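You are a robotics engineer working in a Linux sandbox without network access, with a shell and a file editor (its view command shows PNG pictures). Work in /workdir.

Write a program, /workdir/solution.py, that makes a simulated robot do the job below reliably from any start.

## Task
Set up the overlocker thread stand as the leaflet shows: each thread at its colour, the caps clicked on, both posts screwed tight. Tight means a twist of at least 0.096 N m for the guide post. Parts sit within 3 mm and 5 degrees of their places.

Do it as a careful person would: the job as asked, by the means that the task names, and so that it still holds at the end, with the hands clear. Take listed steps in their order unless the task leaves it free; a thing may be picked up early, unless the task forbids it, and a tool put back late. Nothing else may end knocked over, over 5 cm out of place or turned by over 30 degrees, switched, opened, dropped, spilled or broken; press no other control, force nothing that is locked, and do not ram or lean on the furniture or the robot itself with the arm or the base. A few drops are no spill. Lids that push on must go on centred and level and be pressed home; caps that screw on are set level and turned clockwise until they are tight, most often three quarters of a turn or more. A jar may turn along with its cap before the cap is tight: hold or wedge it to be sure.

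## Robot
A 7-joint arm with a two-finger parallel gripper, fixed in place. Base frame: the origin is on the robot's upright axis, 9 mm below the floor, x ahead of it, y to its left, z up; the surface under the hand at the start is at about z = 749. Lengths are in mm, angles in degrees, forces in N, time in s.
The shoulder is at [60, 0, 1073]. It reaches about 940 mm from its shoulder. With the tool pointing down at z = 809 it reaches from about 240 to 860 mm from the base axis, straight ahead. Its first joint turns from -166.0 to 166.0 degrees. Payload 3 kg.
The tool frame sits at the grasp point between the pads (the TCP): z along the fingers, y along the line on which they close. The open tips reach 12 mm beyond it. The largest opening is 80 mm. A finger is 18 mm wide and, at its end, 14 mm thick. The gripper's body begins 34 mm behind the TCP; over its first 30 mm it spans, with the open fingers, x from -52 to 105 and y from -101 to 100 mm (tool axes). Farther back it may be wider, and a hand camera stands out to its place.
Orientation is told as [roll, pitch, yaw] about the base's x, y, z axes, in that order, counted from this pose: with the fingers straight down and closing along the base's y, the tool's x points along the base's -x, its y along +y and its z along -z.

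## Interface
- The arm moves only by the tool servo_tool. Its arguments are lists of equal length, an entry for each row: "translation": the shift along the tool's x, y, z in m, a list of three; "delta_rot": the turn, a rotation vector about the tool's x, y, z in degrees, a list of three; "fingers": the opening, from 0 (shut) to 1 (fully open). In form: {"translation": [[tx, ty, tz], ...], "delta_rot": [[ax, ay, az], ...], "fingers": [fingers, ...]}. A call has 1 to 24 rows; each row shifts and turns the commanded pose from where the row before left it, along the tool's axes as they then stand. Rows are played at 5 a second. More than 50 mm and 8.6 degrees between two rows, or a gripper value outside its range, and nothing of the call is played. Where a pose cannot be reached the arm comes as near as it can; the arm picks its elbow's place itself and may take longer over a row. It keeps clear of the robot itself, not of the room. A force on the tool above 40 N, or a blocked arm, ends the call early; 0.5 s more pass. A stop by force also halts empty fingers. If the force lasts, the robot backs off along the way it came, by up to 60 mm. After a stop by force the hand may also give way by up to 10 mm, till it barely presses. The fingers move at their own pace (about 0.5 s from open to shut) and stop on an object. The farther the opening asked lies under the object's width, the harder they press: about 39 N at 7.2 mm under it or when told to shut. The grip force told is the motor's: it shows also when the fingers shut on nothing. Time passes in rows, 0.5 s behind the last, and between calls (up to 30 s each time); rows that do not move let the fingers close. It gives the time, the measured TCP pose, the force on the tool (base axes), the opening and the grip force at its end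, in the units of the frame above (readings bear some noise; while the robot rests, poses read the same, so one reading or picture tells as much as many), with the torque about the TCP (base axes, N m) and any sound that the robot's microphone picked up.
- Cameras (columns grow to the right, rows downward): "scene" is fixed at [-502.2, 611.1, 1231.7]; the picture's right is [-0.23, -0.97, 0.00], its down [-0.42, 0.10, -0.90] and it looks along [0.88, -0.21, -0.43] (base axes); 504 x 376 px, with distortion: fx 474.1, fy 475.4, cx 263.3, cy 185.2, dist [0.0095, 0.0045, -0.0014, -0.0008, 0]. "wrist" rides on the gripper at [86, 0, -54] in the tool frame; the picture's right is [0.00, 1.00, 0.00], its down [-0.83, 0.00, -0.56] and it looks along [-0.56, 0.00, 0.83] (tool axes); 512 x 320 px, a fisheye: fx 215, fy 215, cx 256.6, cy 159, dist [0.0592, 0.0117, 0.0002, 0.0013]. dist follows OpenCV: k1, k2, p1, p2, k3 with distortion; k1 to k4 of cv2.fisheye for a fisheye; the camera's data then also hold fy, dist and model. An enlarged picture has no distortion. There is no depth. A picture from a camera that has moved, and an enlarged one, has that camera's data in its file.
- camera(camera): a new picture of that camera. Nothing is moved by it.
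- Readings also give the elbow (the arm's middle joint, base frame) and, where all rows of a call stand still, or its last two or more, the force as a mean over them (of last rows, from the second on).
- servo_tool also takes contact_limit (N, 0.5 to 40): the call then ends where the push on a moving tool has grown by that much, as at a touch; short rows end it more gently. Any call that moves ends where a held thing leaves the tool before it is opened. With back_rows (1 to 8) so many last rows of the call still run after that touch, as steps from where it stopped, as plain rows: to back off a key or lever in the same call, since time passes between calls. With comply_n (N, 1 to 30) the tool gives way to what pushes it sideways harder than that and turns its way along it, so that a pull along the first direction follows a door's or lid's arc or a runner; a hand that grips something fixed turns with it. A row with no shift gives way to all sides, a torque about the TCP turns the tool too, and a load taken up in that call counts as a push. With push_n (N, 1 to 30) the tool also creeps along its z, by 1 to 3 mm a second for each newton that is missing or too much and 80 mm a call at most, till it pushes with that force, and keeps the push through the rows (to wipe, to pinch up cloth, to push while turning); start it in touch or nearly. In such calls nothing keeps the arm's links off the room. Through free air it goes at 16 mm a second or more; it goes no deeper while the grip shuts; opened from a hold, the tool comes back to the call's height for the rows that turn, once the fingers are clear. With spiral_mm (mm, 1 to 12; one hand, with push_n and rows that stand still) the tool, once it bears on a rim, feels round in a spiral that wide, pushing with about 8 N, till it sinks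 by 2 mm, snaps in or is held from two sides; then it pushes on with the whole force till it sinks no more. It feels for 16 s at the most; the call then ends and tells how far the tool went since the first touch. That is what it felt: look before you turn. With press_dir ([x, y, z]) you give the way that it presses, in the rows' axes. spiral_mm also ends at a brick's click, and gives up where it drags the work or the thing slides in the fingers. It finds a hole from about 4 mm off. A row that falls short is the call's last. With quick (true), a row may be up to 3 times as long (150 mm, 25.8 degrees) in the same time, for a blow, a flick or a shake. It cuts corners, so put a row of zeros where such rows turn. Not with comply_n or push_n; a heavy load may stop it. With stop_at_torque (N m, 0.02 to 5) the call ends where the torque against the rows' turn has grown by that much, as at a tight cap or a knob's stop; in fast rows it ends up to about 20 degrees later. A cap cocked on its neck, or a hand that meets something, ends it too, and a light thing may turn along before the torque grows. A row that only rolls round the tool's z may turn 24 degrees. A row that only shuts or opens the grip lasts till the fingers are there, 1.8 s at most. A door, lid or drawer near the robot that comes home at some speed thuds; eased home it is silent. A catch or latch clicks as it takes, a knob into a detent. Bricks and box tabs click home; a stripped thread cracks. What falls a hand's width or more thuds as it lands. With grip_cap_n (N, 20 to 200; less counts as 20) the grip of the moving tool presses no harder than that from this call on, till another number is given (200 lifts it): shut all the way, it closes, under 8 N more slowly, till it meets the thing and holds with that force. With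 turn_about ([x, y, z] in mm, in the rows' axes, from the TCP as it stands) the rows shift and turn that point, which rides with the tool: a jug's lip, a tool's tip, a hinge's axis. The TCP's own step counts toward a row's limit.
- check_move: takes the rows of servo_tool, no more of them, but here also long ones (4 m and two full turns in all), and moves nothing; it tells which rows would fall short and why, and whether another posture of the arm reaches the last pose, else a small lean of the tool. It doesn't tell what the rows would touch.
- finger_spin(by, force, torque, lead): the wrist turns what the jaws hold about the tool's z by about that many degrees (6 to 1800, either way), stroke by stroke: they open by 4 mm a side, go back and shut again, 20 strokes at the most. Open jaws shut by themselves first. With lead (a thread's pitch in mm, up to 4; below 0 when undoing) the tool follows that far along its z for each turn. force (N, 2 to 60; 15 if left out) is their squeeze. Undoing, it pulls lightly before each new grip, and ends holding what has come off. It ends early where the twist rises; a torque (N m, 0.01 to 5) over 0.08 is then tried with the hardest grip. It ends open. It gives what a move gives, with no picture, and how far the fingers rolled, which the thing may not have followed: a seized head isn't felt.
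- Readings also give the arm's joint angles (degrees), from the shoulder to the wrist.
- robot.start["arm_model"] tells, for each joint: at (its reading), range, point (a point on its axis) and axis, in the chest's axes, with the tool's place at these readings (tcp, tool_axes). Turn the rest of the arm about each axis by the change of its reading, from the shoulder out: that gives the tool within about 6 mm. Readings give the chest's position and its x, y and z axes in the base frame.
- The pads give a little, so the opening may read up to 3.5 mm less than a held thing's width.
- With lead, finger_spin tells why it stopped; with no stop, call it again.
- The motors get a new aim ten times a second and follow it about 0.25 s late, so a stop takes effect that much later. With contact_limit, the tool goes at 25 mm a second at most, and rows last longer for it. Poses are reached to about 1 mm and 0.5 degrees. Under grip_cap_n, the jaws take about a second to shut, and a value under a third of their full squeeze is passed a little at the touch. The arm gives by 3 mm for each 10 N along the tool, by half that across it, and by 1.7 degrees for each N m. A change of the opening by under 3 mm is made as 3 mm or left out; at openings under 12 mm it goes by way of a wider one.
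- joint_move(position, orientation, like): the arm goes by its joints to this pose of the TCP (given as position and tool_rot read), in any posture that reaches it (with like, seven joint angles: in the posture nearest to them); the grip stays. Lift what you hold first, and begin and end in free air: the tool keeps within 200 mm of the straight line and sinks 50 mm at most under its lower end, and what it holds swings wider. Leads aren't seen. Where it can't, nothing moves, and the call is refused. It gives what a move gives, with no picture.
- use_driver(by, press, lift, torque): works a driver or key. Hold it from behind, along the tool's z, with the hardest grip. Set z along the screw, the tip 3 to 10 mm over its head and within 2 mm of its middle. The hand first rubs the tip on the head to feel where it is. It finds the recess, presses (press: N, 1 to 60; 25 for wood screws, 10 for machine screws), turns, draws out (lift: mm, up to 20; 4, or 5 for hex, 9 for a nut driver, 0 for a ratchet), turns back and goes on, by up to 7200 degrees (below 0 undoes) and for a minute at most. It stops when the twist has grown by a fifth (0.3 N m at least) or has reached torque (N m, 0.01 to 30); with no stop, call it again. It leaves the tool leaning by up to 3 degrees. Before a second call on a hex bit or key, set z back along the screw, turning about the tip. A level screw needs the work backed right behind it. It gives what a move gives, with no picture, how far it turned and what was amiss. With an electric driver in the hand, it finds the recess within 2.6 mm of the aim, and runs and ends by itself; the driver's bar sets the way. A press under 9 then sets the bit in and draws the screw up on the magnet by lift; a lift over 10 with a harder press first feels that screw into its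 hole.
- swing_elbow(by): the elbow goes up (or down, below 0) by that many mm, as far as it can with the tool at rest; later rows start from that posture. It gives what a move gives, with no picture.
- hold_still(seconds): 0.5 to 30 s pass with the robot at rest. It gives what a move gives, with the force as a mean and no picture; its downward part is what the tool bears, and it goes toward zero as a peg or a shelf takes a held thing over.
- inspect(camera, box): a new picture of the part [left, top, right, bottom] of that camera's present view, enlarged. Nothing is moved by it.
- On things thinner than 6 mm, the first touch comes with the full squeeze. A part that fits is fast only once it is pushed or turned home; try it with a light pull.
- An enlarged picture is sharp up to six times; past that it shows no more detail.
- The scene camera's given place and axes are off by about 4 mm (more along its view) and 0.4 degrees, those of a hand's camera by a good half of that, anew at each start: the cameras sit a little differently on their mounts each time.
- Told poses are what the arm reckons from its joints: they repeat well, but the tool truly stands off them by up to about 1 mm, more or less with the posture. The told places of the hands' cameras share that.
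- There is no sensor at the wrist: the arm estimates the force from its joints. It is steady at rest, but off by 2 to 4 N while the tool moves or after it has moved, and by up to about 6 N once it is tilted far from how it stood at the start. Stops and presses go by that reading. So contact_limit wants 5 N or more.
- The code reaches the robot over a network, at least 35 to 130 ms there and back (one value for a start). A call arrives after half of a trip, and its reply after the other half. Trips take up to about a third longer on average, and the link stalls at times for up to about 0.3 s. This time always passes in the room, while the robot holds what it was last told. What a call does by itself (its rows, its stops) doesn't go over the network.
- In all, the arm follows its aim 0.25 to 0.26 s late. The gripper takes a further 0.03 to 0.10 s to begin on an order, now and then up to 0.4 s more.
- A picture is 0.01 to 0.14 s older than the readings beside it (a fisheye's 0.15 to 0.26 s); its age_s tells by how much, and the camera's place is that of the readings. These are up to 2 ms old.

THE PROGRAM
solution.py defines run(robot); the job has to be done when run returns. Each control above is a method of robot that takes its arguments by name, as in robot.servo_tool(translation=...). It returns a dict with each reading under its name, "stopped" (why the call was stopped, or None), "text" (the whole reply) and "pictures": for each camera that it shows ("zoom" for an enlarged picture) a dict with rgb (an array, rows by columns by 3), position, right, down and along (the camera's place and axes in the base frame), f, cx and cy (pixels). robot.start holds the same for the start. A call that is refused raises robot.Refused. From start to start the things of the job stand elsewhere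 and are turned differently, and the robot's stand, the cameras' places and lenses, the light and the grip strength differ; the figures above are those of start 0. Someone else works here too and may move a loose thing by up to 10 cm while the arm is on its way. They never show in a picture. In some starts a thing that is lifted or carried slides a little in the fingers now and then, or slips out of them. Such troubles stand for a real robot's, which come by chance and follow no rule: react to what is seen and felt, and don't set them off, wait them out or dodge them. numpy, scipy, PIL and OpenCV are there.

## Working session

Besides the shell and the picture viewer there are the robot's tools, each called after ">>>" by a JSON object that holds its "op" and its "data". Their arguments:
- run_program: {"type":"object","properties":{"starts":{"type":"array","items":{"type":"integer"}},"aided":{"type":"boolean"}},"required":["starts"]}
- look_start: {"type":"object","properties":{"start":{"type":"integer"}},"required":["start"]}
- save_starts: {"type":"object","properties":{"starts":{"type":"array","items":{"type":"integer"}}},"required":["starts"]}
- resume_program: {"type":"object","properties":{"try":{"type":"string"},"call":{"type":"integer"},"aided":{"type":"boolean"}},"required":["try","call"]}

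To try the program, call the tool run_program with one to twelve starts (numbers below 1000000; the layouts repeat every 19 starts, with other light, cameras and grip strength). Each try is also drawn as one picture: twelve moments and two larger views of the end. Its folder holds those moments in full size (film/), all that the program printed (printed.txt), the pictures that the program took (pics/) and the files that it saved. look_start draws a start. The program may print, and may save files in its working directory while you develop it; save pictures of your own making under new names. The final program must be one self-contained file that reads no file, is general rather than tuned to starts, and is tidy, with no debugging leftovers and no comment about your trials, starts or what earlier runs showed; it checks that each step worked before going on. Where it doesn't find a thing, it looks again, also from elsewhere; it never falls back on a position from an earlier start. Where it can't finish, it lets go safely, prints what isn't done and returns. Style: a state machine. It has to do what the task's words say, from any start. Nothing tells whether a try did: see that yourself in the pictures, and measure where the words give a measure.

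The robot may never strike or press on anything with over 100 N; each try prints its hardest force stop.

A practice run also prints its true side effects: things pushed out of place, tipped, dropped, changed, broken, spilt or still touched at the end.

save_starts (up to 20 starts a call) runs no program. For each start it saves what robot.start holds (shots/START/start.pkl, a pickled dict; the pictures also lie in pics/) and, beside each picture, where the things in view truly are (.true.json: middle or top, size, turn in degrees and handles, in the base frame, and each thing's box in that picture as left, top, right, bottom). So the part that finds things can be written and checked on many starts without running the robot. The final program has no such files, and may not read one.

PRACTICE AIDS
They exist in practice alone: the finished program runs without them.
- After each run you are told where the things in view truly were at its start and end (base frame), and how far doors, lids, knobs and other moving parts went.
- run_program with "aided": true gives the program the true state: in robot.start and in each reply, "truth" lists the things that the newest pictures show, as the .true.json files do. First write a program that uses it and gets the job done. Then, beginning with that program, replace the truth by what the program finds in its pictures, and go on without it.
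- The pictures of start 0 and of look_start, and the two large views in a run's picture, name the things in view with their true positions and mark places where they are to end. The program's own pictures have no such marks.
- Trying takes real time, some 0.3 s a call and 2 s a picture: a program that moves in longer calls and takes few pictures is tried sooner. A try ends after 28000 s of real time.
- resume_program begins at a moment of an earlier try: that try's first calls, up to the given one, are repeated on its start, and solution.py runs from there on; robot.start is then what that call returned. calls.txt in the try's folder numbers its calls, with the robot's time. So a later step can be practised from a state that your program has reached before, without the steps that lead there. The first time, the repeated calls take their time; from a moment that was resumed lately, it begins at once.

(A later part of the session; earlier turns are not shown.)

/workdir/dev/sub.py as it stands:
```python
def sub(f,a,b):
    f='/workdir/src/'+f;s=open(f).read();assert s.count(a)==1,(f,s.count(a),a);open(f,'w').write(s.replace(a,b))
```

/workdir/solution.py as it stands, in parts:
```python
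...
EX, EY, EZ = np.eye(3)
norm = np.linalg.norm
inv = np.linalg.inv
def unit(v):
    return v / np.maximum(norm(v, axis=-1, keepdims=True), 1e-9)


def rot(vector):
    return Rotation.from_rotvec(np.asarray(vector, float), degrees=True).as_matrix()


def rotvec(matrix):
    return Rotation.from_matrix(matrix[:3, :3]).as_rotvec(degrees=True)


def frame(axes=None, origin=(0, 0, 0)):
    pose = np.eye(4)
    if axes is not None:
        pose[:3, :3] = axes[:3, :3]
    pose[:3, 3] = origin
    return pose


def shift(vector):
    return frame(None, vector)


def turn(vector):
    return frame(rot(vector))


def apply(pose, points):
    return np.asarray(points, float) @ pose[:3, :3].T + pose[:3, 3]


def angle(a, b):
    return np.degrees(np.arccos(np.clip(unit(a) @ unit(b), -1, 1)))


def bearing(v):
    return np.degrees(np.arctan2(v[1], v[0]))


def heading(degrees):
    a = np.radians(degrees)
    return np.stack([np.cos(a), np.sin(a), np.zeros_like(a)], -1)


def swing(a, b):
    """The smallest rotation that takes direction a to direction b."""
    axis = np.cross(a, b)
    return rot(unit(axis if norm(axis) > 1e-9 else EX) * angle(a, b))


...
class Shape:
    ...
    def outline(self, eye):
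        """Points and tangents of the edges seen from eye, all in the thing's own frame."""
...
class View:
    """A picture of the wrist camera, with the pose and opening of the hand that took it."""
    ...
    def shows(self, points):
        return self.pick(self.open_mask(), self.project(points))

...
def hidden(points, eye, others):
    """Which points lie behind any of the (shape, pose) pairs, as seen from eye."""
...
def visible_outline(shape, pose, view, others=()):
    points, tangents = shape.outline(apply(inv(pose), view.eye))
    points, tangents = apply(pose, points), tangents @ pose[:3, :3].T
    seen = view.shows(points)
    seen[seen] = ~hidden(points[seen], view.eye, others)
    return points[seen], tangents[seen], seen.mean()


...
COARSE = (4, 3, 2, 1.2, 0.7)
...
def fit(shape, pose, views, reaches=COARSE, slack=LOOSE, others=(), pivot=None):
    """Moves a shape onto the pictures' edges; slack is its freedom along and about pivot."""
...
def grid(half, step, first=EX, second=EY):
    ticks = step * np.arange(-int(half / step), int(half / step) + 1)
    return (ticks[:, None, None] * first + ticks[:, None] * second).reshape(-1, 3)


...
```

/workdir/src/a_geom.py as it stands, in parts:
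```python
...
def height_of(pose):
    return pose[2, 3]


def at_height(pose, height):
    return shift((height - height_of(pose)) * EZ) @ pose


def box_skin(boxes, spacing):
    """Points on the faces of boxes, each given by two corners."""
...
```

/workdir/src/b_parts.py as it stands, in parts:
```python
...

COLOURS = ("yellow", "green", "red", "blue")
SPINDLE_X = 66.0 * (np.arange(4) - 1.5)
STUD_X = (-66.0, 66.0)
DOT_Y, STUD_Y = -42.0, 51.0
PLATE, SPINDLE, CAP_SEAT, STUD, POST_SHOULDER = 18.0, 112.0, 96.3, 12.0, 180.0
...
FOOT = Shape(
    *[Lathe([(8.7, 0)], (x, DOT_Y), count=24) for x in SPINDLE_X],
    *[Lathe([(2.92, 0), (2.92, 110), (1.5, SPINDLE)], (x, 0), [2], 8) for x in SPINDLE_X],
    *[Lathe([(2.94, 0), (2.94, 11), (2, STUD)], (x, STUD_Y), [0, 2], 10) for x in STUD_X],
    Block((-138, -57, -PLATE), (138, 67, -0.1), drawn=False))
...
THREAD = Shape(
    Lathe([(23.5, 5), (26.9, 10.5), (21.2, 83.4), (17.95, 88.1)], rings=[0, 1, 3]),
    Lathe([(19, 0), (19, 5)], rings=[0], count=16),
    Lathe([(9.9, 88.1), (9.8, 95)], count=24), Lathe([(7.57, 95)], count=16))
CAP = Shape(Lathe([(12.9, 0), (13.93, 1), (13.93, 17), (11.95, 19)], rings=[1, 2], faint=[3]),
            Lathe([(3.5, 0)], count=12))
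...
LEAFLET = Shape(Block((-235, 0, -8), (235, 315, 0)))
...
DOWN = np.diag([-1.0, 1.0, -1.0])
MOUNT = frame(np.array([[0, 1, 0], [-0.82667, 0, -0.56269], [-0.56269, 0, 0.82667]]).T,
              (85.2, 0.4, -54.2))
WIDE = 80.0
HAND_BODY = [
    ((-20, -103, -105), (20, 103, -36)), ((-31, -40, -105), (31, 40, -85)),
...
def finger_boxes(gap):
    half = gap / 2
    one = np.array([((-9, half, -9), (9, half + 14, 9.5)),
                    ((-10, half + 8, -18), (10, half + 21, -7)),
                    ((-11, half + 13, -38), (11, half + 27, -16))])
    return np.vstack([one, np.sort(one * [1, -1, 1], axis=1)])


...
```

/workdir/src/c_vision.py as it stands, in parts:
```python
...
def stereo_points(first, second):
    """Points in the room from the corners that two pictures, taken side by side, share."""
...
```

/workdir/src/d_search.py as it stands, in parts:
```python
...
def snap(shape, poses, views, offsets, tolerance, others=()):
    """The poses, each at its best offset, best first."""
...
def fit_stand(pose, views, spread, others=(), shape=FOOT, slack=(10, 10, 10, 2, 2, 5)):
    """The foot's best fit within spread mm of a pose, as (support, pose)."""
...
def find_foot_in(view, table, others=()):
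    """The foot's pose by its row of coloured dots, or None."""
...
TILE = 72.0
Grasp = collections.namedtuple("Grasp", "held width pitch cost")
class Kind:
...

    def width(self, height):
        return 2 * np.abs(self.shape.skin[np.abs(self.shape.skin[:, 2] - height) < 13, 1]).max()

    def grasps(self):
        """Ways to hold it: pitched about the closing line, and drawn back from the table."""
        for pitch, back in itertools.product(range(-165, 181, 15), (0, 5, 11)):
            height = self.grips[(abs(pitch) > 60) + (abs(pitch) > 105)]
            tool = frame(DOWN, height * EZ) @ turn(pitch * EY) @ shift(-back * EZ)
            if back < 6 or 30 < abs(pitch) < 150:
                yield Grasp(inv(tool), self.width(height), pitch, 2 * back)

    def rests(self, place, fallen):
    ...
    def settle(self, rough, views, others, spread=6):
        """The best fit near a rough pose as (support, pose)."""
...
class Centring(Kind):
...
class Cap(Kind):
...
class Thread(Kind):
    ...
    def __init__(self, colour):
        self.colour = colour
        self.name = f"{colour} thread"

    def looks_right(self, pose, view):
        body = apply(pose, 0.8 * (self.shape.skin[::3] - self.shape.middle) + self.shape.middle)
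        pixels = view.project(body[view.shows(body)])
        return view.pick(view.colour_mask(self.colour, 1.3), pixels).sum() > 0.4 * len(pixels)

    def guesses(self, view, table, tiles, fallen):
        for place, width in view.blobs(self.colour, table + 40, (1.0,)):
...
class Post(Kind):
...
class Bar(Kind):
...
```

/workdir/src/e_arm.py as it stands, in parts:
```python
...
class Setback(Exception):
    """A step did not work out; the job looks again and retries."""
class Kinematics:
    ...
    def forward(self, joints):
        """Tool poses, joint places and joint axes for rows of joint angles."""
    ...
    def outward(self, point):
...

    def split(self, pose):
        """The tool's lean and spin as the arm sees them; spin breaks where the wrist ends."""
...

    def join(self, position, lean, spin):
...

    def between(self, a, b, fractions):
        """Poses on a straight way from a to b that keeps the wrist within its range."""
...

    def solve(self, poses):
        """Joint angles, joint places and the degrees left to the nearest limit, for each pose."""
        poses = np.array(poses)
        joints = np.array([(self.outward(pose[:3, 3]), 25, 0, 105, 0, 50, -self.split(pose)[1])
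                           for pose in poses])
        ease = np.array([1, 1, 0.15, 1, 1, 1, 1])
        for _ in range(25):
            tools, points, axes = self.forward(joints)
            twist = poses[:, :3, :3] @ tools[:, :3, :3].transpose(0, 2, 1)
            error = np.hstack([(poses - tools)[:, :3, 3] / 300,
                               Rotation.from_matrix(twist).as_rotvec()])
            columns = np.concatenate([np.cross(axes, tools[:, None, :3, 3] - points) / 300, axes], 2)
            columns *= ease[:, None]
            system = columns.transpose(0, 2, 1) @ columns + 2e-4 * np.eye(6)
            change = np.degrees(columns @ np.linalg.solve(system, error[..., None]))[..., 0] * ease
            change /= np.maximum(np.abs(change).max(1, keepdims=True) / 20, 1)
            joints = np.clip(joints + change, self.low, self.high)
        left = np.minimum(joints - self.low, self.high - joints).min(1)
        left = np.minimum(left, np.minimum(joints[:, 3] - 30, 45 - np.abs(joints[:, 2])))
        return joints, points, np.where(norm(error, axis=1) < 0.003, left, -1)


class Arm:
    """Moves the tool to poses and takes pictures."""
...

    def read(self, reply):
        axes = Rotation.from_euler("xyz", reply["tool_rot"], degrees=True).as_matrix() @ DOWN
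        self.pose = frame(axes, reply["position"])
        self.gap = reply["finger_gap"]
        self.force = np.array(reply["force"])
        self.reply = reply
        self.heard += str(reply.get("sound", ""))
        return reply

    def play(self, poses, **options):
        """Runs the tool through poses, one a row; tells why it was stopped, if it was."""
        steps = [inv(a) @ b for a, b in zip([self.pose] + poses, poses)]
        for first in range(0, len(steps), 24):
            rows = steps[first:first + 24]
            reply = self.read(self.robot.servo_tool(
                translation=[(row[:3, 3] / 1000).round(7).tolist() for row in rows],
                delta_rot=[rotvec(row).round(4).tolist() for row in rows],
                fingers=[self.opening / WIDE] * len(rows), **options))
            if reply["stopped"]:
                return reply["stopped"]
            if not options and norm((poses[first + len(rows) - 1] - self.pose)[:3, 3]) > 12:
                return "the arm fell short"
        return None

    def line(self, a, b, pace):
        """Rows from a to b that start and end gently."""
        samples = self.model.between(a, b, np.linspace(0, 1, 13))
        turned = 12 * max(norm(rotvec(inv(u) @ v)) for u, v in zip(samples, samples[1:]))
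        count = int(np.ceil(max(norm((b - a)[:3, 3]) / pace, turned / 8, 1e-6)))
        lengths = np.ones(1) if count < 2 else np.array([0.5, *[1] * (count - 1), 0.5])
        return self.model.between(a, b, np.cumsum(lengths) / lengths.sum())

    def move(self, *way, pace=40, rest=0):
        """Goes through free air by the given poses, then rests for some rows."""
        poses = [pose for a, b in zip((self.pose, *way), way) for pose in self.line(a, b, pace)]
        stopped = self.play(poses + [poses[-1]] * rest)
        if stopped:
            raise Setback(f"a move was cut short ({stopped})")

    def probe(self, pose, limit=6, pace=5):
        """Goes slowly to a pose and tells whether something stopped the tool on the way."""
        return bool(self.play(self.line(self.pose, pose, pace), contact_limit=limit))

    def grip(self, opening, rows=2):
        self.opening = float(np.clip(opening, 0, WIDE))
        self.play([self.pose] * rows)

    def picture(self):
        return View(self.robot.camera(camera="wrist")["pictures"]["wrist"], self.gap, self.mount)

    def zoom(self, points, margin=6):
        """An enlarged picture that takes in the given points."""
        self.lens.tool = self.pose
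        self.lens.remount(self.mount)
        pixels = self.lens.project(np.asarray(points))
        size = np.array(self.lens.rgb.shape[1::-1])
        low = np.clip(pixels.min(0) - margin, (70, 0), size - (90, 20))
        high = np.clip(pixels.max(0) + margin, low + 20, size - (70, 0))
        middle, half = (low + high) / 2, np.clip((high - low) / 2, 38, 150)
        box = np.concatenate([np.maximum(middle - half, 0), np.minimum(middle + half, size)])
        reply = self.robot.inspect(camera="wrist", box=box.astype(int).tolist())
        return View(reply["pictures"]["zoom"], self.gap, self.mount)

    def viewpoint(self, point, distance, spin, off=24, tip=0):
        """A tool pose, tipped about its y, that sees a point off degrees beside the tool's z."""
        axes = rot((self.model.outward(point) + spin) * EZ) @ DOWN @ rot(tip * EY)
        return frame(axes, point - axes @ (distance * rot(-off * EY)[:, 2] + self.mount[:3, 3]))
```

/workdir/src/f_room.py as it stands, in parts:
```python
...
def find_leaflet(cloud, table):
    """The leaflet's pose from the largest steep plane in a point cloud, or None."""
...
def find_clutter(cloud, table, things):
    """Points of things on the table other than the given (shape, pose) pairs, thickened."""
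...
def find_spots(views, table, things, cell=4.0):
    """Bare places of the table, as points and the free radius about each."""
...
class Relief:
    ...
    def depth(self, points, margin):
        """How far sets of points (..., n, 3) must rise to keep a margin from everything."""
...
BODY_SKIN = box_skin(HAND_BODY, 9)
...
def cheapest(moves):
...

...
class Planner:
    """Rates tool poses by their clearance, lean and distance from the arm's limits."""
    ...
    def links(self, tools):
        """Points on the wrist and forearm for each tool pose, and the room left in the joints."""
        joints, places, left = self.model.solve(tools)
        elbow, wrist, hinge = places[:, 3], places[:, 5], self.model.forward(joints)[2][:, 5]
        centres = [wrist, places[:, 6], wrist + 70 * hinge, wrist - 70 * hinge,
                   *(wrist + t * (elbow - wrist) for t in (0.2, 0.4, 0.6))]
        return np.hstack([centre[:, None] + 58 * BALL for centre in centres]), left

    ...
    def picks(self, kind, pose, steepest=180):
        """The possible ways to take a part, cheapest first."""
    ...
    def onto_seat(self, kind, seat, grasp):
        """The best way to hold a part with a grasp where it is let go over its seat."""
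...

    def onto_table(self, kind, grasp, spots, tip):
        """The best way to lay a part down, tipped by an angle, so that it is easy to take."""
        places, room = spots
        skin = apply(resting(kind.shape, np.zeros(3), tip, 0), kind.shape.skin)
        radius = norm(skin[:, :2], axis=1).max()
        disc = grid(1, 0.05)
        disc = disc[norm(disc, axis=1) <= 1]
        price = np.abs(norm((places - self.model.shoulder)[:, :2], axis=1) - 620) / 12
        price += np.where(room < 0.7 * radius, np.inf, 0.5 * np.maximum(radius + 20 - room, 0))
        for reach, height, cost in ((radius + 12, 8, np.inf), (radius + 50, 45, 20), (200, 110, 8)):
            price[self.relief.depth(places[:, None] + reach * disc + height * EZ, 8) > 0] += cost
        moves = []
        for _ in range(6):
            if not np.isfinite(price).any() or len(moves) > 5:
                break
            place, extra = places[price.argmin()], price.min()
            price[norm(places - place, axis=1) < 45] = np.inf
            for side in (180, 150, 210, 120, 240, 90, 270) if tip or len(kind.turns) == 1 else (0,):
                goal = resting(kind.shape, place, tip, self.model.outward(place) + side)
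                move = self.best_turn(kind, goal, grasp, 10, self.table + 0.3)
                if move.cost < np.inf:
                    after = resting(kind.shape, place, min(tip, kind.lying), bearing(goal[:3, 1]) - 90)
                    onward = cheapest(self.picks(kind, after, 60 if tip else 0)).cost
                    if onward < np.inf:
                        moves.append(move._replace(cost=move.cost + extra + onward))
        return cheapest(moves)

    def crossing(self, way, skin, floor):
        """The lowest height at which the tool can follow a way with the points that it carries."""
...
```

View /workdir/pics/m1.png

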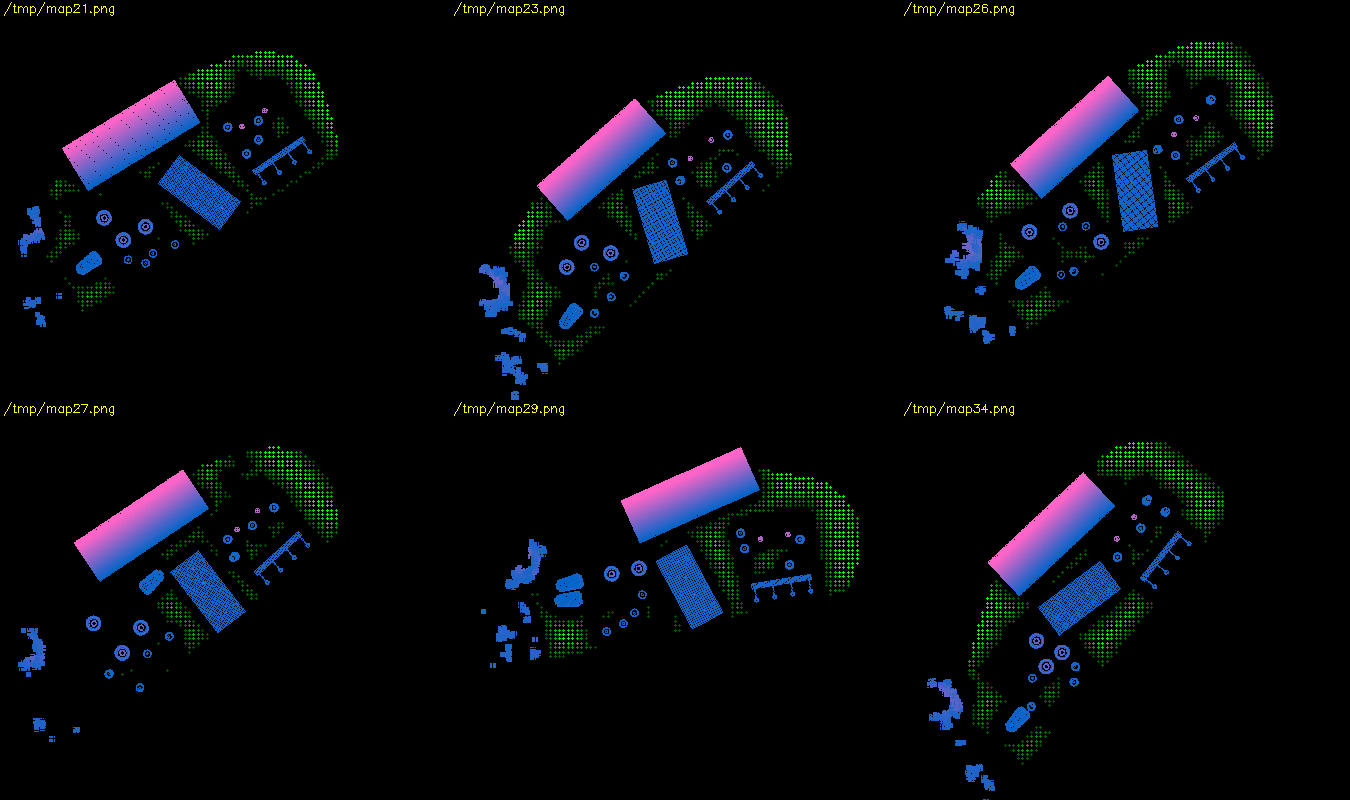

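```bash
cd /workdir && python3 - <<'EOF'
exec(open('dev/sub.py').read())
sub('d_search.py','''    def width(self, height):
        return 2 * np.abs(self.shape.skin[np.abs(self.shape.skin[:, 2] - height) < 13, 1]).max()

    def grasps(self):
        """Ways to hold it: pitched about the closing line, and drawn back from the table."""
        for pitch, back in itertools.product(range(-165, 181, 15), (0, 5, 11)):
            height = self.grips[(abs(pitch) > 60) + (abs(pitch) > 105)]
            tool = frame(DOWN, height * EZ) @ turn(pitch * EY) @ shift(-back * EZ)
            if back < 6 or 30 < abs(pitch) < 150:
                yield Grasp(inv(tool), self.width(height), pitch, 2 * back)
''','''    def grasp(self, height, pitch, back=0, cost=0):
        """A hold at a height, pitched about the closing line and drawn back along the fingers."""
        tool = frame(DOWN, height * EZ) @ turn(pitch * EY) @ shift(-back * EZ)
        x, y, z = apply(inv(tool), self.shape.skin).T
        return Grasp(inv(tool), 2 * y[(np.abs(x) < 9) & (z < 12)].max(), pitch, cost + 2 * back)

    def grasps(self):
        for pitch, back in itertools.product(range(-165, 181, 15), (0, 5, 11)):
            if back < 6 or 30 < abs(pitch) < 150:
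                yield self.grasp(self.grips[(abs(pitch) > 60) + (abs(pitch) > 105)], pitch, back)
''')
sub('d_search.py','''        self.name = f"{colour} thread"
''','''        self.name = f"{colour} thread"

    def grasps(self):
        yield from super().grasps()
        for height, pitch in itertools.product((13, 25, 72, 83), (-120, -105, -90, -75, 75, 90, 105)):
            yield self.grasp(height, pitch, 5, abs(height - 48) / 4)
        yield from (self.grasp(98, pitch, 0, 70) for pitch in (-90, 90))
''')
sub('e_arm.py','''        """Joint angles, joint places and the degrees left to the nearest limit, for each pose."""''','''        """Joint angles, places and axes, and the degrees left to the nearest limit, by pose."""''')
sub('e_arm.py','return joints, points, np.where','return joints, points, axes, np.where')
sub('f_room.py','''        joints, places, left = self.model.solve(tools)
        elbow, wrist, hinge = places[:, 3], places[:, 5], self.model.forward(joints)[2][:, 5]
''','''        _, places, axes, left = self.model.solve(tools)
        elbow, wrist, hinge = places[:, 3], places[:, 5], axes[:, 5]
''')
sub('f_room.py','''    def onto_table(self, kind, grasp, spots, tip):''','''    def onto_table(self, kind, grasp, spots, tip, busy):''')
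sub('f_room.py','''        for reach, height, cost in (''','''        price += 0.4 * np.maximum(skin[:, 2].max() - cKDTree(busy[:, :2]).query(places[:, :2])[0], 0)
        for reach, height, cost in (''')
s=open('src/e_arm.py').read()
a=s.index('    def read(self, reply):');b=s.index('    def line(self')
s=s[:a]+'''    def read(self, reply):
        axes = Rotation.from_euler("xyz", reply["tool_rot"], degrees=True).as_matrix() @ DOWN
        self.pose = frame(axes, reply["position"])
        self.gap = reply["finger_gap"]
        self.force = np.array(reply["force"])
        self.joints = np.array(reply["joint angles"])
        self.heard += str(reply.get("heard", ""))
        return reply

    def play(self, poses, **options):
        """Runs the tool through poses, one a row; tells why it was stopped, if it was."""
        steps = [inv(a) @ b for a, b in zip([self.pose] + poses, poses)]
        for first in range(0, len(steps), 24):
            rows = steps[first:first + 24]
            reply = self.read(self.robot.servo_tool(
                translation=[(row[:3, 3] / 1000).round(7).tolist() for row in rows],
                delta_rot=[rotvec(row).round(4).tolist() for row in rows],
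                fingers=[self.opening / WIDE] * len(rows), **options))
            if reply["stopped"]:
                return reply["stopped"]
        return None

'''+s[b:]
a=s.index('    def move(self');b=s.index('    def zoom(self')
s=s[:a]+'''    def move(self, *way, pace=40, rest=0):
        """Goes through free air by the given poses, then rests for some rows."""
        poses = [pose for a, b in zip((self.pose, *way), way) for pose in self.line(a, b, pace)]
        stopped = self.play(poses + [poses[-1]] * rest)
        if stopped:
            raise Setback(stopped)
        if norm((way[-1] - self.pose)[:3, 3]) > 8 or norm(rotvec(inv(way[-1]) @ self.pose)) > 4:
            raise Setback("the arm fell short")

    def probe(self, pose, limit=7, pace=5):
        """Goes slowly to a pose and tells whether something stopped the tool on the way."""
        stopped = self.play(self.line(self.pose, pose, pace), contact_limit=limit)
        if stopped and "left the tool" in stopped:
            raise Setback(stopped)
        return bool(stopped)

    def nudge(self, offset):
        """Shifts the arm's aim, whether or not the tool can follow."""
        return self.play([shift(offset) @ self.pose] * 3)

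    def grip(self, opening, rows=3):
        self.opening = float(np.clip(opening, 0, WIDE))
        self.play([self.pose] * rows)

    def spin(self, by, **options):
        """Turns what lies between the fingers; tells how far they rolled and why they stopped."""
        reply = self.read(self.robot.finger_spin(by=by, force=20, **options))
        self.opening = min(self.gap, WIDE)
        return reply.get("fingers rolled", 0), reply["stopped"] or ""

    def straighten(self):
        """Brings the joints back to the posture that the plans count on."""
        joints, _, _, left = self.model.solve([self.pose])
        if left[0] > 0 and np.abs(joints[0] - self.joints)[4:].max() > 30:
            turned = Rotation.from_matrix(self.pose[:3, :3] @ DOWN).as_euler("xyz", degrees=True)
            self.read(self.robot.joint_move(position=self.pose[:3, 3].tolist(),
                                            orientation=turned.tolist(), like=joints[0].tolist()))

    def inspect(self, box=(140, 0, 372, 232)):
        """An enlarged picture; by default of all that lies ahead of the fingers."""
        reply = self.robot.inspect(camera="wrist", box=[int(edge) for edge in box])
        return View(reply["pictures"]["zoom"], self.gap, self.mount)

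'''+s[b:]
s=s.replace('''        box = np.concatenate([np.maximum(middle - half, 0), np.minimum(middle + half, size)])
        reply = self.robot.inspect(camera="wrist", box=box.astype(int).tolist())
        return View(reply["pictures"]["zoom"], self.gap, self.mount)
''','''        return self.inspect([*np.maximum(middle - half, 0), *np.minimum(middle + half, size)])
''')
open('src/e_arm.py','w').write(s)
EOF
cat > src/g_world.py <<'EOF'


# ---------------------------------------------------------------- what the robot knows


class Part:
    """A part of the kit; its pose is None while it is lost, and hint is where it may be."""

    def __init__(self, kind):
        self.kind = kind
        self.pose = self.hint = self.seat = None
        self.setbacks = 0

    def lose(self):
        if self.pose is not None:
            self.pose, self.hint = None, apply(self.pose, self.kind.shape.middle)


class Seat:
    """A place on the foot for a part."""

    def __init__(self, kind, x, y, z):
        self.kind, self.local = kind, shift((x, y, z))
        self.part, self.fast, self.done = None, False, False

    def fill(self, part):
        self.part, part.seat = part, self

    def empty(self):
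        self.part.seat = None
        self.part, self.fast, self.done = None, False, False


class World:
    """The foot, the parts, their seats in the leaflet's order, and what else is on the table."""

    def __init__(self):
        centring, cap, post = Centring(), Cap(), Post()
        self.steps = [
            [Seat(centring, x, 0, 0) for x in SPINDLE_X],
            [Seat(Thread(colour), x, 0, 0) for colour, x in zip(COLOURS, SPINDLE_X)],
            [Seat(cap, x, 0, CAP_SEAT) for x in SPINDLE_X],
            [Seat(post, x, STUD_Y, 0) for x in STUD_X],
            [Seat(Bar(), 0, STUD_Y, POST_SHOULDER)]]
        self.seats = sum(self.steps, [])
        self.parts = sorted((Part(seat.kind) for seat in self.seats),
                            key=lambda part: (part.kind.shape is not THREAD, -part.kind.shape.reach))
        self.foot = self.leaflet = self.spots = None
        self.table = TABLE_ABOUT
        self.clutter = np.zeros((0, 3))

    def place_foot(self, pose):
        for part in self.parts:
            if part.seat:
                part.pose = pose @ inv(self.foot) @ part.pose
        self.foot = pose

    def loose(self):
        return [part for part in self.parts if part.pose is not None and not part.seat]

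    def lost(self):
        return [part for part in self.parts if part.pose is None]

    def things(self, *but):
        """Everything of known shape as (shape, pose), the foot first."""
        fixed = [(FOOT, self.foot), (LEAFLET, self.leaflet)]
        parts = [(part.kind.shape, part.pose) for part in self.parts if part not in but]
        return [(shape, pose) for shape, pose in fixed + parts if pose is not None]

    def obstacles(self, *but):
        return np.vstack([self.table * EZ, self.clutter,
                          *(apply(pose, shape.skin) for shape, pose in self.things(*but))])

    def busy(self, *but):
        """Places at which the hand still has to work."""
        return np.array([apply(self.foot, seat.local[:3, 3]) for seat in self.seats]
                        + [part.pose[:3, 3] for part in self.loose() if part not in but])

    def recheck(self, views, *but):
        """Marks the loose parts that the views should show, and don't, as lost."""
        for part in self.loose():
            shape, others = part.kind.shape, self.things(part)
            if part in but:
                continue
            clear = [view for view in views if view.shows(apply(part.pose, shape.middle))
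                     and visible_outline(shape, part.pose, view, others)[2] > 0.75]
            if not clear:
                continue
            near = fit(shape, part.pose, clear, COARSE[1:], (2, 2, 1, 3, 3, 3), others)
            if support(shape, near, clear, others) < part.kind.sure - 0.1:
                part.lose()

    def find_lost(self, views, fallen):
        """Looks in the views for the lost parts, standing or fallen."""
        tiles = grid(1100, TILE) + self.table * EZ
        for kind in dict.fromkeys(part.kind for part in self.lost()):
            missing = [part for part in self.lost() if part.kind is kind]
            found = detect(kind, views, self.table, tiles, self.things(), len(missing), fallen)
            for part, (_, pose) in zip(missing, found):
                part.pose = pose

    def rise_on(self, seat, views):
        """How far a seat's part stands above its place, or None if the views don't show it there."""
        kind, home, others = seat.kind, self.foot @ seat.local, self.things(seat.part)
        lifts = np.arange(0, kind.proud + 2)[:, None, None] * EZ + grid(1, 1)
        pose = snap(kind.shape, [home], views, lifts.reshape(-1, 3), 1.0, others)[0]
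        pose = fit(kind.shape, pose, views, COARSE[2:], (1, 1, 3, 2, 2, 1), others)
        off = (pose - home)[:3, 3]
        if (support(kind.shape, pose, views, others, least=0.15) < kind.sure - 0.05
                or norm(off[:2]) > 3 or angle(pose[:3, 2], home[:3, 2]) > 5
                or not -2.5 < off[2] < kind.proud):
            return None
        seat.part.pose = pose
        return off[2]
EOF
cat > src/h_job.py <<'EOF'


# ---------------------------------------------------------------- the job

HOVER = 22.0            # how far above its pin a held part waits
SURVEY_HEIGHT = 340.0
CLICK_FORCE = 33.0
TIGHT, TWIST = 0.096, 0.16
PITCH = 1.0


class GiveUp(Exception):
    """The job cannot be finished."""


class Job:
    """A state machine: each state is a method that returns the next one."""

    def __init__(self, robot):
        self.robot = robot
        self.arm = Arm(robot)
        self.model = self.arm.model
        self.world = World()
        self.part = self.seat = None    # what is being fitted where; no seat: it is only moved
        self.grasp = None               # how the hand holds it, while it does
        self.origin = None              # where it was taken from
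        self.setbacks = self.reviews = 0

    def run(self):
        state = self.find_foot
        try:
            while state:
                try:
                    state = state()
                except (Setback, self.robot.Refused) as trouble:
                    print(f"{state.__name__}: {trouble}")
                    self.count_setback()
                    state = self.recover
        except GiveUp as reason:
            print(f"Stopping: {reason}.")
        self.leave()

    def count_setback(self):
        self.setbacks += 1
        if self.part:
            self.part.setbacks += 1
        if self.setbacks > 60 or self.part and self.part.setbacks > 12:
            raise GiveUp("too many attempts failed")

    # ------------------------------------------------------------ moving and looking

    def planner(self, *but, seat=None):
        """A planner that minds everything but some parts and a seat's own pin."""
        points = self.world.obstacles(*but)
        if seat:
            points = points[norm((points - self.home(seat)[:3, 3])[:, :2], axis=1) > 4]
        return Planner(self.model, self.world.table, points)

    def home(self, seat):
        return self.world.foot @ seat.local

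    def travel(self, goal, rest=4):
        """Goes up, across and down to a pose, no higher than is needed."""
        arm = self.arm
        planner = self.planner(*[self.part] * bool(self.grasp))
        skin = np.vstack([BODY_SKIN, box_skin(finger_boxes(max(arm.gap, arm.opening)), 8)])
        if self.grasp:
            skin = np.vstack([skin, apply(self.grasp.held, self.part.kind.shape.skin)])
        distance = norm((goal - arm.pose)[:2, 3])
        floor = 25 if distance < 150 else 125 if self.grasp else 215
        way = self.model.between(arm.pose, goal, np.linspace(0, 1, 20 + int(distance / 20)))
        top = planner.crossing(way, skin, self.world.table + floor)
        corners = [at_height(pose, max(top, height_of(pose))) for pose in (arm.pose, goal)]
        snug = planner.relief.depth(apply(goal, skin), 8)
        pace = 30 if self.grasp else 40
        if snug <= 0:
            arm.move(*corners, goal, pace=pace, rest=rest)
            return
        arm.move(*corners, shift(snug * EZ) @ goal, pace=pace, rest=2)
        if arm.probe(goal):
            raise Setback("something is in the way")
        arm.move(goal, rest=rest)

    def station(self, side, radius):
        """A pose high over the table that looks outward along a bearing."""
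        place = self.model.shoulder + radius * heading(side)
        return at_height(self.model.join(place, np.zeros(3), 0), self.world.table + SURVEY_HEIGHT)

    def stations(self, half=45):
        middle = self.model.outward(self.world.foot[:3, 3])
        return [self.station(middle + side, radius) for radius, step, way in ((510, 18, 1), (720, 15, -1))
                for side in way * np.linspace(-half, half, int(2 * half / step) + 1)]

    def viewpoints(self, shape, pose, others, distances, count=2):
        """Clear poses from which the camera sees a thing well, from different sides."""
        middle, planner = apply(pose, shape.middle), self.planner(*[self.part] * bool(self.grasp))
        choices = list(itertools.product(distances, range(-80, 181, 43), (-8, -22, -36)))
        tools = np.array([self.arm.viewpoint(middle, far, spin, 24, tip) for far, spin, tip in choices])
        eyes = (tools @ self.arm.mount)[:, :3, 3]
        costs = planner.costs(tools, WIDE, self.world.table + 110) + norm(eyes - middle, axis=1) / 12
        for k in np.flatnonzero(np.isfinite(costs)):
            points = apply(pose, shape.outline(apply(inv(pose), eyes[k]))[0][::3])
            costs[k] += 60 * hidden(points, eyes[k], others).mean()
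        spins, spin = np.array(choices)[:, 1], self.model.split(self.arm.pose)[1]
        for _ in range(count):
            k = (costs + np.abs(spins - spin) / 15).argmin()
            if np.isfinite(costs[k]):
                yield tools[k]
            spin = spins[k]
            costs += [4 * max(32 - angle(eye - middle, eyes[k] - middle), 0) for eye in eyes]

    def close_views(self, part):
        """Close and wide pictures of a part from two sides."""
        shape, close, wide = part.kind.shape, [], []
        nearest = max(200, 2.6 * shape.reach)
        for tool in self.viewpoints(shape, part.pose, self.world.things(part),
                                    (nearest, nearest + 45, nearest + 90, nearest + 160)):
            self.travel(tool)
            close.append(self.arm.zoom(apply(part.pose, shape.skin), 10))
            wide.append(self.arm.inspect())
        return close, wide

    def track_foot(self, views, spread=4):
        """Fits the foot anew near where it was; tells whether it is still there."""
        others = self.world.things()[1:]
        score, pose = fit_stand(self.world.foot, views, spread, others, slack=(3, 3, 0.3, 0.01, 0.01, 1))
        if score > 0.5:
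            self.world.place_foot(pose)
        return score > 0.5

    def track_held(self):
        """Finds how the part lies in the fingers now; tells how far it has shifted."""
        arm, shape, before = self.arm, self.part.kind.shape, self.grasp.held
        if arm.gap < 0.5 * self.grasp.width:
            raise Setback(f"the {self.part.kind.name} is no longer in the fingers")
        best = 0, before
        step = min(60 / shape.reach, 4)
        for margin, pitches, slide in ((14, (0,), 3), (45, np.arange(-32, 33, step), 16)):
            view = arm.zoom(apply(arm.pose @ before, shape.skin), margin)
            starts = snap(shape, [arm.pose @ turn(a * EY) @ before for a in pitches], [view],
                          grid(slide, 1.0, arm.pose[:3, 0], arm.pose[:3, 2]), 1.0)
            for start in [arm.pose @ before] + starts[:4]:
                pose = fit(shape, start, [view], COARSE[1:] + (0.5,), (4, 1, 4, 3, 8, 2), pivot=arm.pose)
                best = max(best, (support(shape, pose, [view], least=0.1), inv(arm.pose) @ pose),
                           key=lambda item: item[0])
            if best[0] > 0.75:
                break
        if best[0] < 0.45:
            raise Setback(f"the {self.part.kind.name} does not show in the fingers")
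        self.grasp = self.grasp._replace(held=best[1])
        self.part.pose = arm.pose @ best[1]
        ends = np.array([0 * EZ, shape.height * EZ])
        return norm(apply(best[1], ends) - apply(before, ends), axis=1).max()

    def over_seat(self, rise, offset=(0, 0, 0)):
        """The tool pose that holds the part square over its seat, some mm above it."""
        home, now = self.home(self.seat), self.arm.pose @ self.grasp.held
        if len(self.part.kind.turns) > 1:
            home = frame(swing(now[:3, 2], home[:3, 2]) @ now[:3, :3], home[:3, 3])
        return shift(offset) @ home @ shift(rise * EZ) @ inv(self.grasp.held)

    def rise(self):
        """How far the held part is above its seat."""
        return height_of(self.arm.pose @ self.grasp.held) - height_of(self.home(self.seat))

    def close_on(self, move):
        """Comes down on the current part, checks that it is still there, and grips it."""
        arm, part, shape = self.arm, self.part, self.part.kind.shape
        planner, skin = self.planner(part), apply(part.pose, shape.skin)
        gaps = [move.grasp.width + slack for slack in (8, 12 + 40 * abs(move.tool[2, 1]))]
        fingers = apply(move.tool, box_skin(finger_boxes(gaps[1]), 4))
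        arm.opening = min(gaps[int(planner.relief.depth(fingers, 3) <= 0)], WIDE)
        self.travel(shift((skin[:, 2].max() - fingers[:, 2].min() + 10) * EZ) @ move.tool)
        others, views = self.world.things(part), [arm.zoom(skin, 10)]
        pose = fit(shape, part.pose, views, COARSE[1:], (2, 2, 0.3, 0.3, 0.3, 0.3), others)
        if support(shape, pose, views, others, least=0.1) < 0.45:
            raise Setback(f"the {part.kind.name} is not where it was")
        tool, part.pose = pose @ inv(part.pose) @ move.tool, pose
        arm.move(at_height(tool, height_of(arm.pose)))
        if arm.probe(tool):
            if height_of(arm.pose) > height_of(tool) + 6:
                raise Setback("the fingers met something on their way down")
            arm.nudge(1.5 * EZ)
        arm.grip(0, rows=4)
        if not -9 < arm.gap - move.grasp.width < 4:
            raise Setback(f"the fingers closed to {arm.gap:.0f} mm, not on the {part.kind.name}")
        self.grasp = move.grasp._replace(held=inv(arm.pose) @ tool @ move.grasp.held, width=arm.gap + 1)

    def let_go(self):
        """Opens the fingers a little and draws the hand up off the part."""
        arm, part = self.arm, self.part
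        if self.grasp:
            part.pose, self.grasp = arm.pose @ self.grasp.held, None
            arm.grip(arm.gap + 7, rows=5)
        top = apply(part.pose, part.kind.shape.skin)[:, 2].max()
        arm.move(at_height(arm.pose, max(top + 22, height_of(arm.pose) + 10)), pace=12)
        arm.opening = WIDE

    # ------------------------------------------------------------ states: finding things

    def find_foot(self):
        """Looks over the table for the foot, starting where the scene camera is aimed."""
        arm, world = self.arm, self.world
        scene = self.robot.start["pictures"]["scene"]
        eye, along = np.array(scene["position"]), np.array(scene["along"])
        middle = self.model.outward(eye + along * (world.table + 60 - eye[2]) / along[2])
        arm.move(at_height(arm.pose, world.table + SURVEY_HEIGHT))
        for radius, side in itertools.product((520, 400, 660), (0, 20, 40, -20, -40, -60)):
            arm.move(self.station(middle + side, radius), rest=4)
            world.foot = find_foot_in(arm.inspect(), world.table)
            if world.foot is not None:
                return self.calibrate
        raise GiveUp("the foot is nowhere to be seen")

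    def calibrate(self):
        """Sees the foot from all round, which tells how the camera sits on the hand."""
        arm, world, sightings = self.arm, self.world, []
        for far, spin, tip in ((350, 0, 0), (320, -80, 0), (330, 0, -14), (310, 20, 22),
                               (320, 90, 0), (340, 170, -15), (340, 170, 15)):
            tool = arm.viewpoint(apply(world.foot, 20 * EZ), far, spin, 24, tip)
            if self.model.solve([tool])[3][0] > 5:
                arm.move(tool, rest=4)
                view = arm.zoom(apply(world.foot, FOOT.skin))
                score, pose = fit_stand(world.foot, [view], 12)
                sightings += [(view, pose)] * (score > 0.5)
        if len(sightings) < 3:
            raise Setback("the foot did not show from enough sides")
        mount, foot, misfit = calibrate(MOUNT, world.foot, sightings)
        if misfit > 0.5:
            raise Setback("the views of the foot disagree")
        arm.mount, world.foot, world.table = mount, foot, height_of(foot) - PLATE
        return self.survey

    def survey(self):
        """Takes pairs of pictures over the whole table and maps what is on it."""
        arm, world, pairs = self.arm, self.world, []
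        arm.move(at_height(arm.pose, world.table + SURVEY_HEIGHT))
        for station in self.stations():
            arm.move(station, rest=4)
            first = arm.inspect()
            arm.move(station @ shift(30 * EY), rest=4)
            pairs.append((first, arm.inspect()))
        cloud = np.vstack([stereo_points(*pair) for pair in pairs])
        views = [first for first, _ in pairs]
        world.leaflet = find_leaflet(cloud, world.table)
        world.find_lost(views, fallen=False)
        world.clutter = find_clutter(cloud, world.table, world.things())
        world.spots = find_spots(sum(pairs, ()), world.table, world.things())
        return self.search if world.lost() else self.choose

    def search(self):
        """Looks for lost parts where they were last, then over the whole table and beyond."""
        world = self.world
        rounds = []
        for part in world.lost():
            if part.hint is not None:
                place, part.hint = at_height(shift(part.hint), world.table), None
                rounds.append(self.viewpoints(CAP, place, world.things(), (340, 400), 3))
        for tools in rounds + [self.stations(), self.stations(68)]:
            if not world.lost():
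                break
            views = []
            for tool in tools:
                self.travel(tool)
                views.append(self.arm.inspect())
            world.recheck(views)
            world.find_lost(views, fallen=False)
            world.find_lost(views, fallen=True)
        if world.lost():
            raise GiveUp(f"the {world.lost()[0].kind.name} is nowhere to be seen")
        return self.choose

    def refind_foot(self):
        """Looks for the foot from above after it did not show where it was."""
        world = self.world
        fitted = [(part.kind.shape, part.seat.local) for part in world.parts if part.seat]
        sightings = []
        for tool in self.viewpoints(FOOT, world.foot, world.things(self.part)[1:], (390, 440), 5):
            self.travel(at_height(tool, max(height_of(tool), world.table + SURVEY_HEIGHT + 40)))
            view = self.arm.inspect()
            pose = find_foot_in(view, world.table, fitted)
            sightings += [(view, pose)] * (pose is not None)
            if len(sightings) == 2:
                break
        if not sightings:
            raise Setback("the foot does not show")
        pose = sightings[0][1]
        world.place_foot(at_height(frame(rot(bearing(pose[:3, 0]) * EZ), pose[:3, 3]), world.table + PLATE))
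        self.track_foot([view for view, _ in sightings])
        return self.carry if self.grasp else self.choose

    # ------------------------------------------------------------ states: taking a part

    def choose(self):
        """Picks the next seat in the leaflet's order and the part that is easiest to take."""
        world = self.world
        if world.lost():
            return self.search
        seats = next(filter(None, ([s for s in step if not s.done] for step in world.steps)), None)
        if not seats:
            return self.review
        for seat in seats:
            if seat.part:
                self.part, self.seat = seat.part, seat
                return self.verify
        parts = [part for part in world.loose() if any(part.kind is seat.kind for seat in seats)]

        def trouble(part):
            cost = cheapest(self.planner(part).picks(part.kind, part.pose)).cost
            return min(cost, 500) + 30 * part.setbacks - 100 * (part.pose[2, 2] < 0.7)

        self.part = min(parts, key=trouble)
        self.seat = next(seat for seat in seats if seat.kind is self.part.kind)
        return self.look

    def look(self):
        """Measures the current part from close by, and checks that its neighbours stay put."""
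        world, part = self.world, self.part
        close, wide = self.close_views(part)
        score, pose = part.kind.settle(part.pose, close, world.things(part))
        if score > part.kind.sure:
            part.pose = pose
        else:
            part.lose()
        world.recheck(wide, part)
        if not world.lost():
            return self.pick
        self.count_setback()
        world.find_lost(wide, fallen=False)
        return self.pick if score > part.kind.sure and not world.lost() else self.choose

    def pick(self):
        """Takes the part with a grasp that suits its seat, or else with any grasp."""
        part, kind = self.part, self.part.kind
        moves = self.planner(part).picks(kind, part.pose)
        if not moves:
            return self.make_room
        move = moves[0]
        if self.seat:
            planner = self.planner(part, seat=self.seat)
            direct = cheapest(
                m._replace(cost=m.cost + planner.onto_seat(kind, self.home(self.seat), m.grasp).cost)
                for m in moves if abs(m.grasp.pitch) <= 60)
            if direct.cost < move.cost + 80:
                move = direct
            else:
                self.seat = None
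        self.close_on(move)
        self.origin = self.arm.pose
        self.arm.move(shift(40 * EZ) @ self.arm.pose, pace=10)
        return self.carry if self.seat else self.set_down

    def make_room(self):
        """Turns to the neighbour that most hinders taking the current part."""
        part = self.part
        self.count_setback()

        def gain(other):
            freed = cheapest(self.planner(part, other).picks(part.kind, part.pose)).cost
            own = cheapest(self.planner(other).picks(other.kind, other.pose)).cost
            return own + min(freed, 500 + norm((other.pose - part.pose)[:3, 3]) - other.kind.shape.height)

        gains = {other: gain(other) for other in self.world.loose()
                 if other is not part and norm((other.pose - part.pose)[:3, 3]) < 220}
        if not np.isfinite(list(gains.values())).any():
            raise GiveUp(f"the hand cannot get at the {part.kind.name}")
        self.part, self.seat = min(gains, key=gains.get), None
        return self.look

    def set_down(self):
        """Puts the held part on a bare spot, upright if the grasp allows, to take it anew."""
        arm, world, part, kind = self.arm, self.world, self.part, self.part.kind
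        arm.move(arm.pose, rest=3)
        self.track_held()
        planner = self.planner(part)
        for tip in (0, kind.lying, kind.lying + 18):
            move = planner.onto_table(kind, self.grasp, world.spots, tip, world.busy(part))
            if move.cost < np.inf:
                break
        goal = move.goal if move.cost < np.inf else self.origin @ self.grasp.held
        self.travel(shift(28 * EZ) @ goal @ inv(self.grasp.held))
        before = self.grasp.held
        self.track_held()
        tool = goal @ inv(frame(swing(before[:3, 2], self.grasp.held[:3, 2]) @ before[:3, :3],
                                self.grasp.held[:3, 3]))
        arm.move(shift(20 * EZ) @ tool, pace=10, rest=2)
        if arm.probe(shift(-4 * EZ) @ tool, limit=5, pace=2):
            arm.nudge(0.5 * EZ)
        self.let_go()
        self.count_setback()
        return self.choose

    # ------------------------------------------------------------ states: fitting a part

    def carry(self):
        """Brings the held part over its seat and measures both in the same pose of the hand."""
        arm, part, kind = self.arm, self.part, self.part.kind
        for _ in range(4):
            move = self.planner(part, seat=self.seat).onto_seat(kind, self.home(self.seat), self.grasp)
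            if move.cost == np.inf:
                return self.set_down
            self.travel(shift((kind.entry + HOVER - kind.drop) * EZ) @ move.tool)
            pitch = self.grasp.held[:3, 2]
            self.track_held()
            if angle(pitch, self.grasp.held[:3, 2]) < 4:
                break
        if self.track_foot([arm.zoom(apply(self.world.foot, FOOT.skin))]):
            return self.insert
        self.count_setback()
        return self.refind_foot

    def insert(self):
        """Lowers the part onto its pin, feeling about for the hole if it stands on the tip."""
        arm, kind, seat = self.arm, self.part.kind, self.seat
        arm.heard = ""
        across = unit(arm.pose[:3, 1] * [1, 1, 0])
        for x, y in ((0, 0), (1.5, 0), (-1.5, 0), (0, 1.5), (0, -1.5), (3, 0), (-3, 0)):
            offset = x * np.cross(across, EZ) + y * across
            arm.move(self.over_seat(kind.entry + 6, offset), pace=10, rest=3)
            self.track_held()
            arm.move(self.over_seat(kind.entry + 3, offset), pace=10, rest=2)
            arm.probe(self.over_seat(kind.entry - 6, offset), limit=14, pace=2)
            if self.rise() < kind.entry - 3.5:
                break
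        arm.probe(self.over_seat(kind.drop - 2), limit=9)
        if self.rise() > kind.engaged:
            arm.probe(self.over_seat(kind.drop - 2), limit=14, pace=3)
        if self.rise() > kind.engaged:
            raise Setback(f"the {kind.name} does not go onto its pin")
        seat.fill(self.part)
        seat.fast = kind.fastening is None or kind.fastening == "press" and "snap" in arm.heard
        if kind.fastening == "screw" and angle(arm.pose[:3, 2], -EZ) < 1.5 and norm(self.grasp.held[:2, 3]) < 3:
            return self.screw
        self.let_go()
        return self.verify

    def verify(self):
        """Checks by eye that the part sits on its seat, and has it fastened if it is due."""
        part, seat = self.part, self.seat
        part.pose = self.home(seat)
        close, wide = self.close_views(part)
        if not self.track_foot(wide):
            self.count_setback()
            return self.refind_foot
        rise = self.world.rise_on(seat, close)
        if rise is None:
            self.count_setback()
            seat.empty()
            return self.look
        seat.done = seat.fast and rise < 2
        return self.choose if seat.done else getattr(self, part.kind.fastening)

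    def press(self):
        """Pushes the cap home with the shut fingertips until it clicks."""
        arm, seat = self.arm, self.seat
        poke = Grasp(inv(frame(DOWN, (CAP.height + FINGERTIP) * EZ)), 0, 0, 0)
        move = self.planner(self.part, seat=seat).onto_seat(seat.kind, self.home(seat), poke)
        if move.cost == np.inf:
            raise Setback("there is no room to press the cap")
        arm.grip(0)
        self.travel(shift(26 * EZ) @ move.tool, rest=3)
        arm.heard, idle, pushed = "", arm.force[2], 0
        arm.probe(shift(-4 * EZ) @ move.tool, pace=3)
        while "snap" not in arm.heard and arm.force[2] - idle < CLICK_FORCE and pushed < 20:
            pushed += 1.5
            if arm.nudge(-1.5 * EZ):
                break
        seat.fast = "snap" in arm.heard or arm.force[2] - idle >= CLICK_FORCE
        arm.nudge((pushed + 8) * EZ)
        self.let_go()
        if not seat.fast:
            raise Setback("the cap did not click")
        return self.verify

    def screw(self):
        """Turns the post down its stud until it withstands the twist, twice in a row."""
        arm, part, seat = self.arm, self.part, self.seat
        if not self.grasp:
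            move = self.planner(part, seat=seat).onto_seat(part.kind, part.pose, part.kind.grasp(164, 0))
            if move.cost == np.inf:
                raise Setback("there is no room to turn the post")
            self.close_on(move)
        part.pose, self.grasp = self.home(seat), None
        for _ in range(5):
            rolled, stopped = arm.spin(1800, torque=TWIST, lead=PITCH)
            reached = [float(twist) for twist in re.findall(r"([\d.]+) N m", stopped)]
            seat.fast = rolled < 20 and ("rose to the torque" in stopped
                                         or max(reached, default=0) > 1.3 * TIGHT)
            if seat.fast:
                break
        self.let_go()
        if not seat.fast:
            raise Setback("the post did not come tight")
        return self.verify

    # ------------------------------------------------------------ states: mending and ending

    def recover(self):
        """Gets the hand clear after a setback and takes up the work from what is true now."""
        arm, world, part = self.arm, self.world, self.part
        arm.play([arm.pose] * 3)
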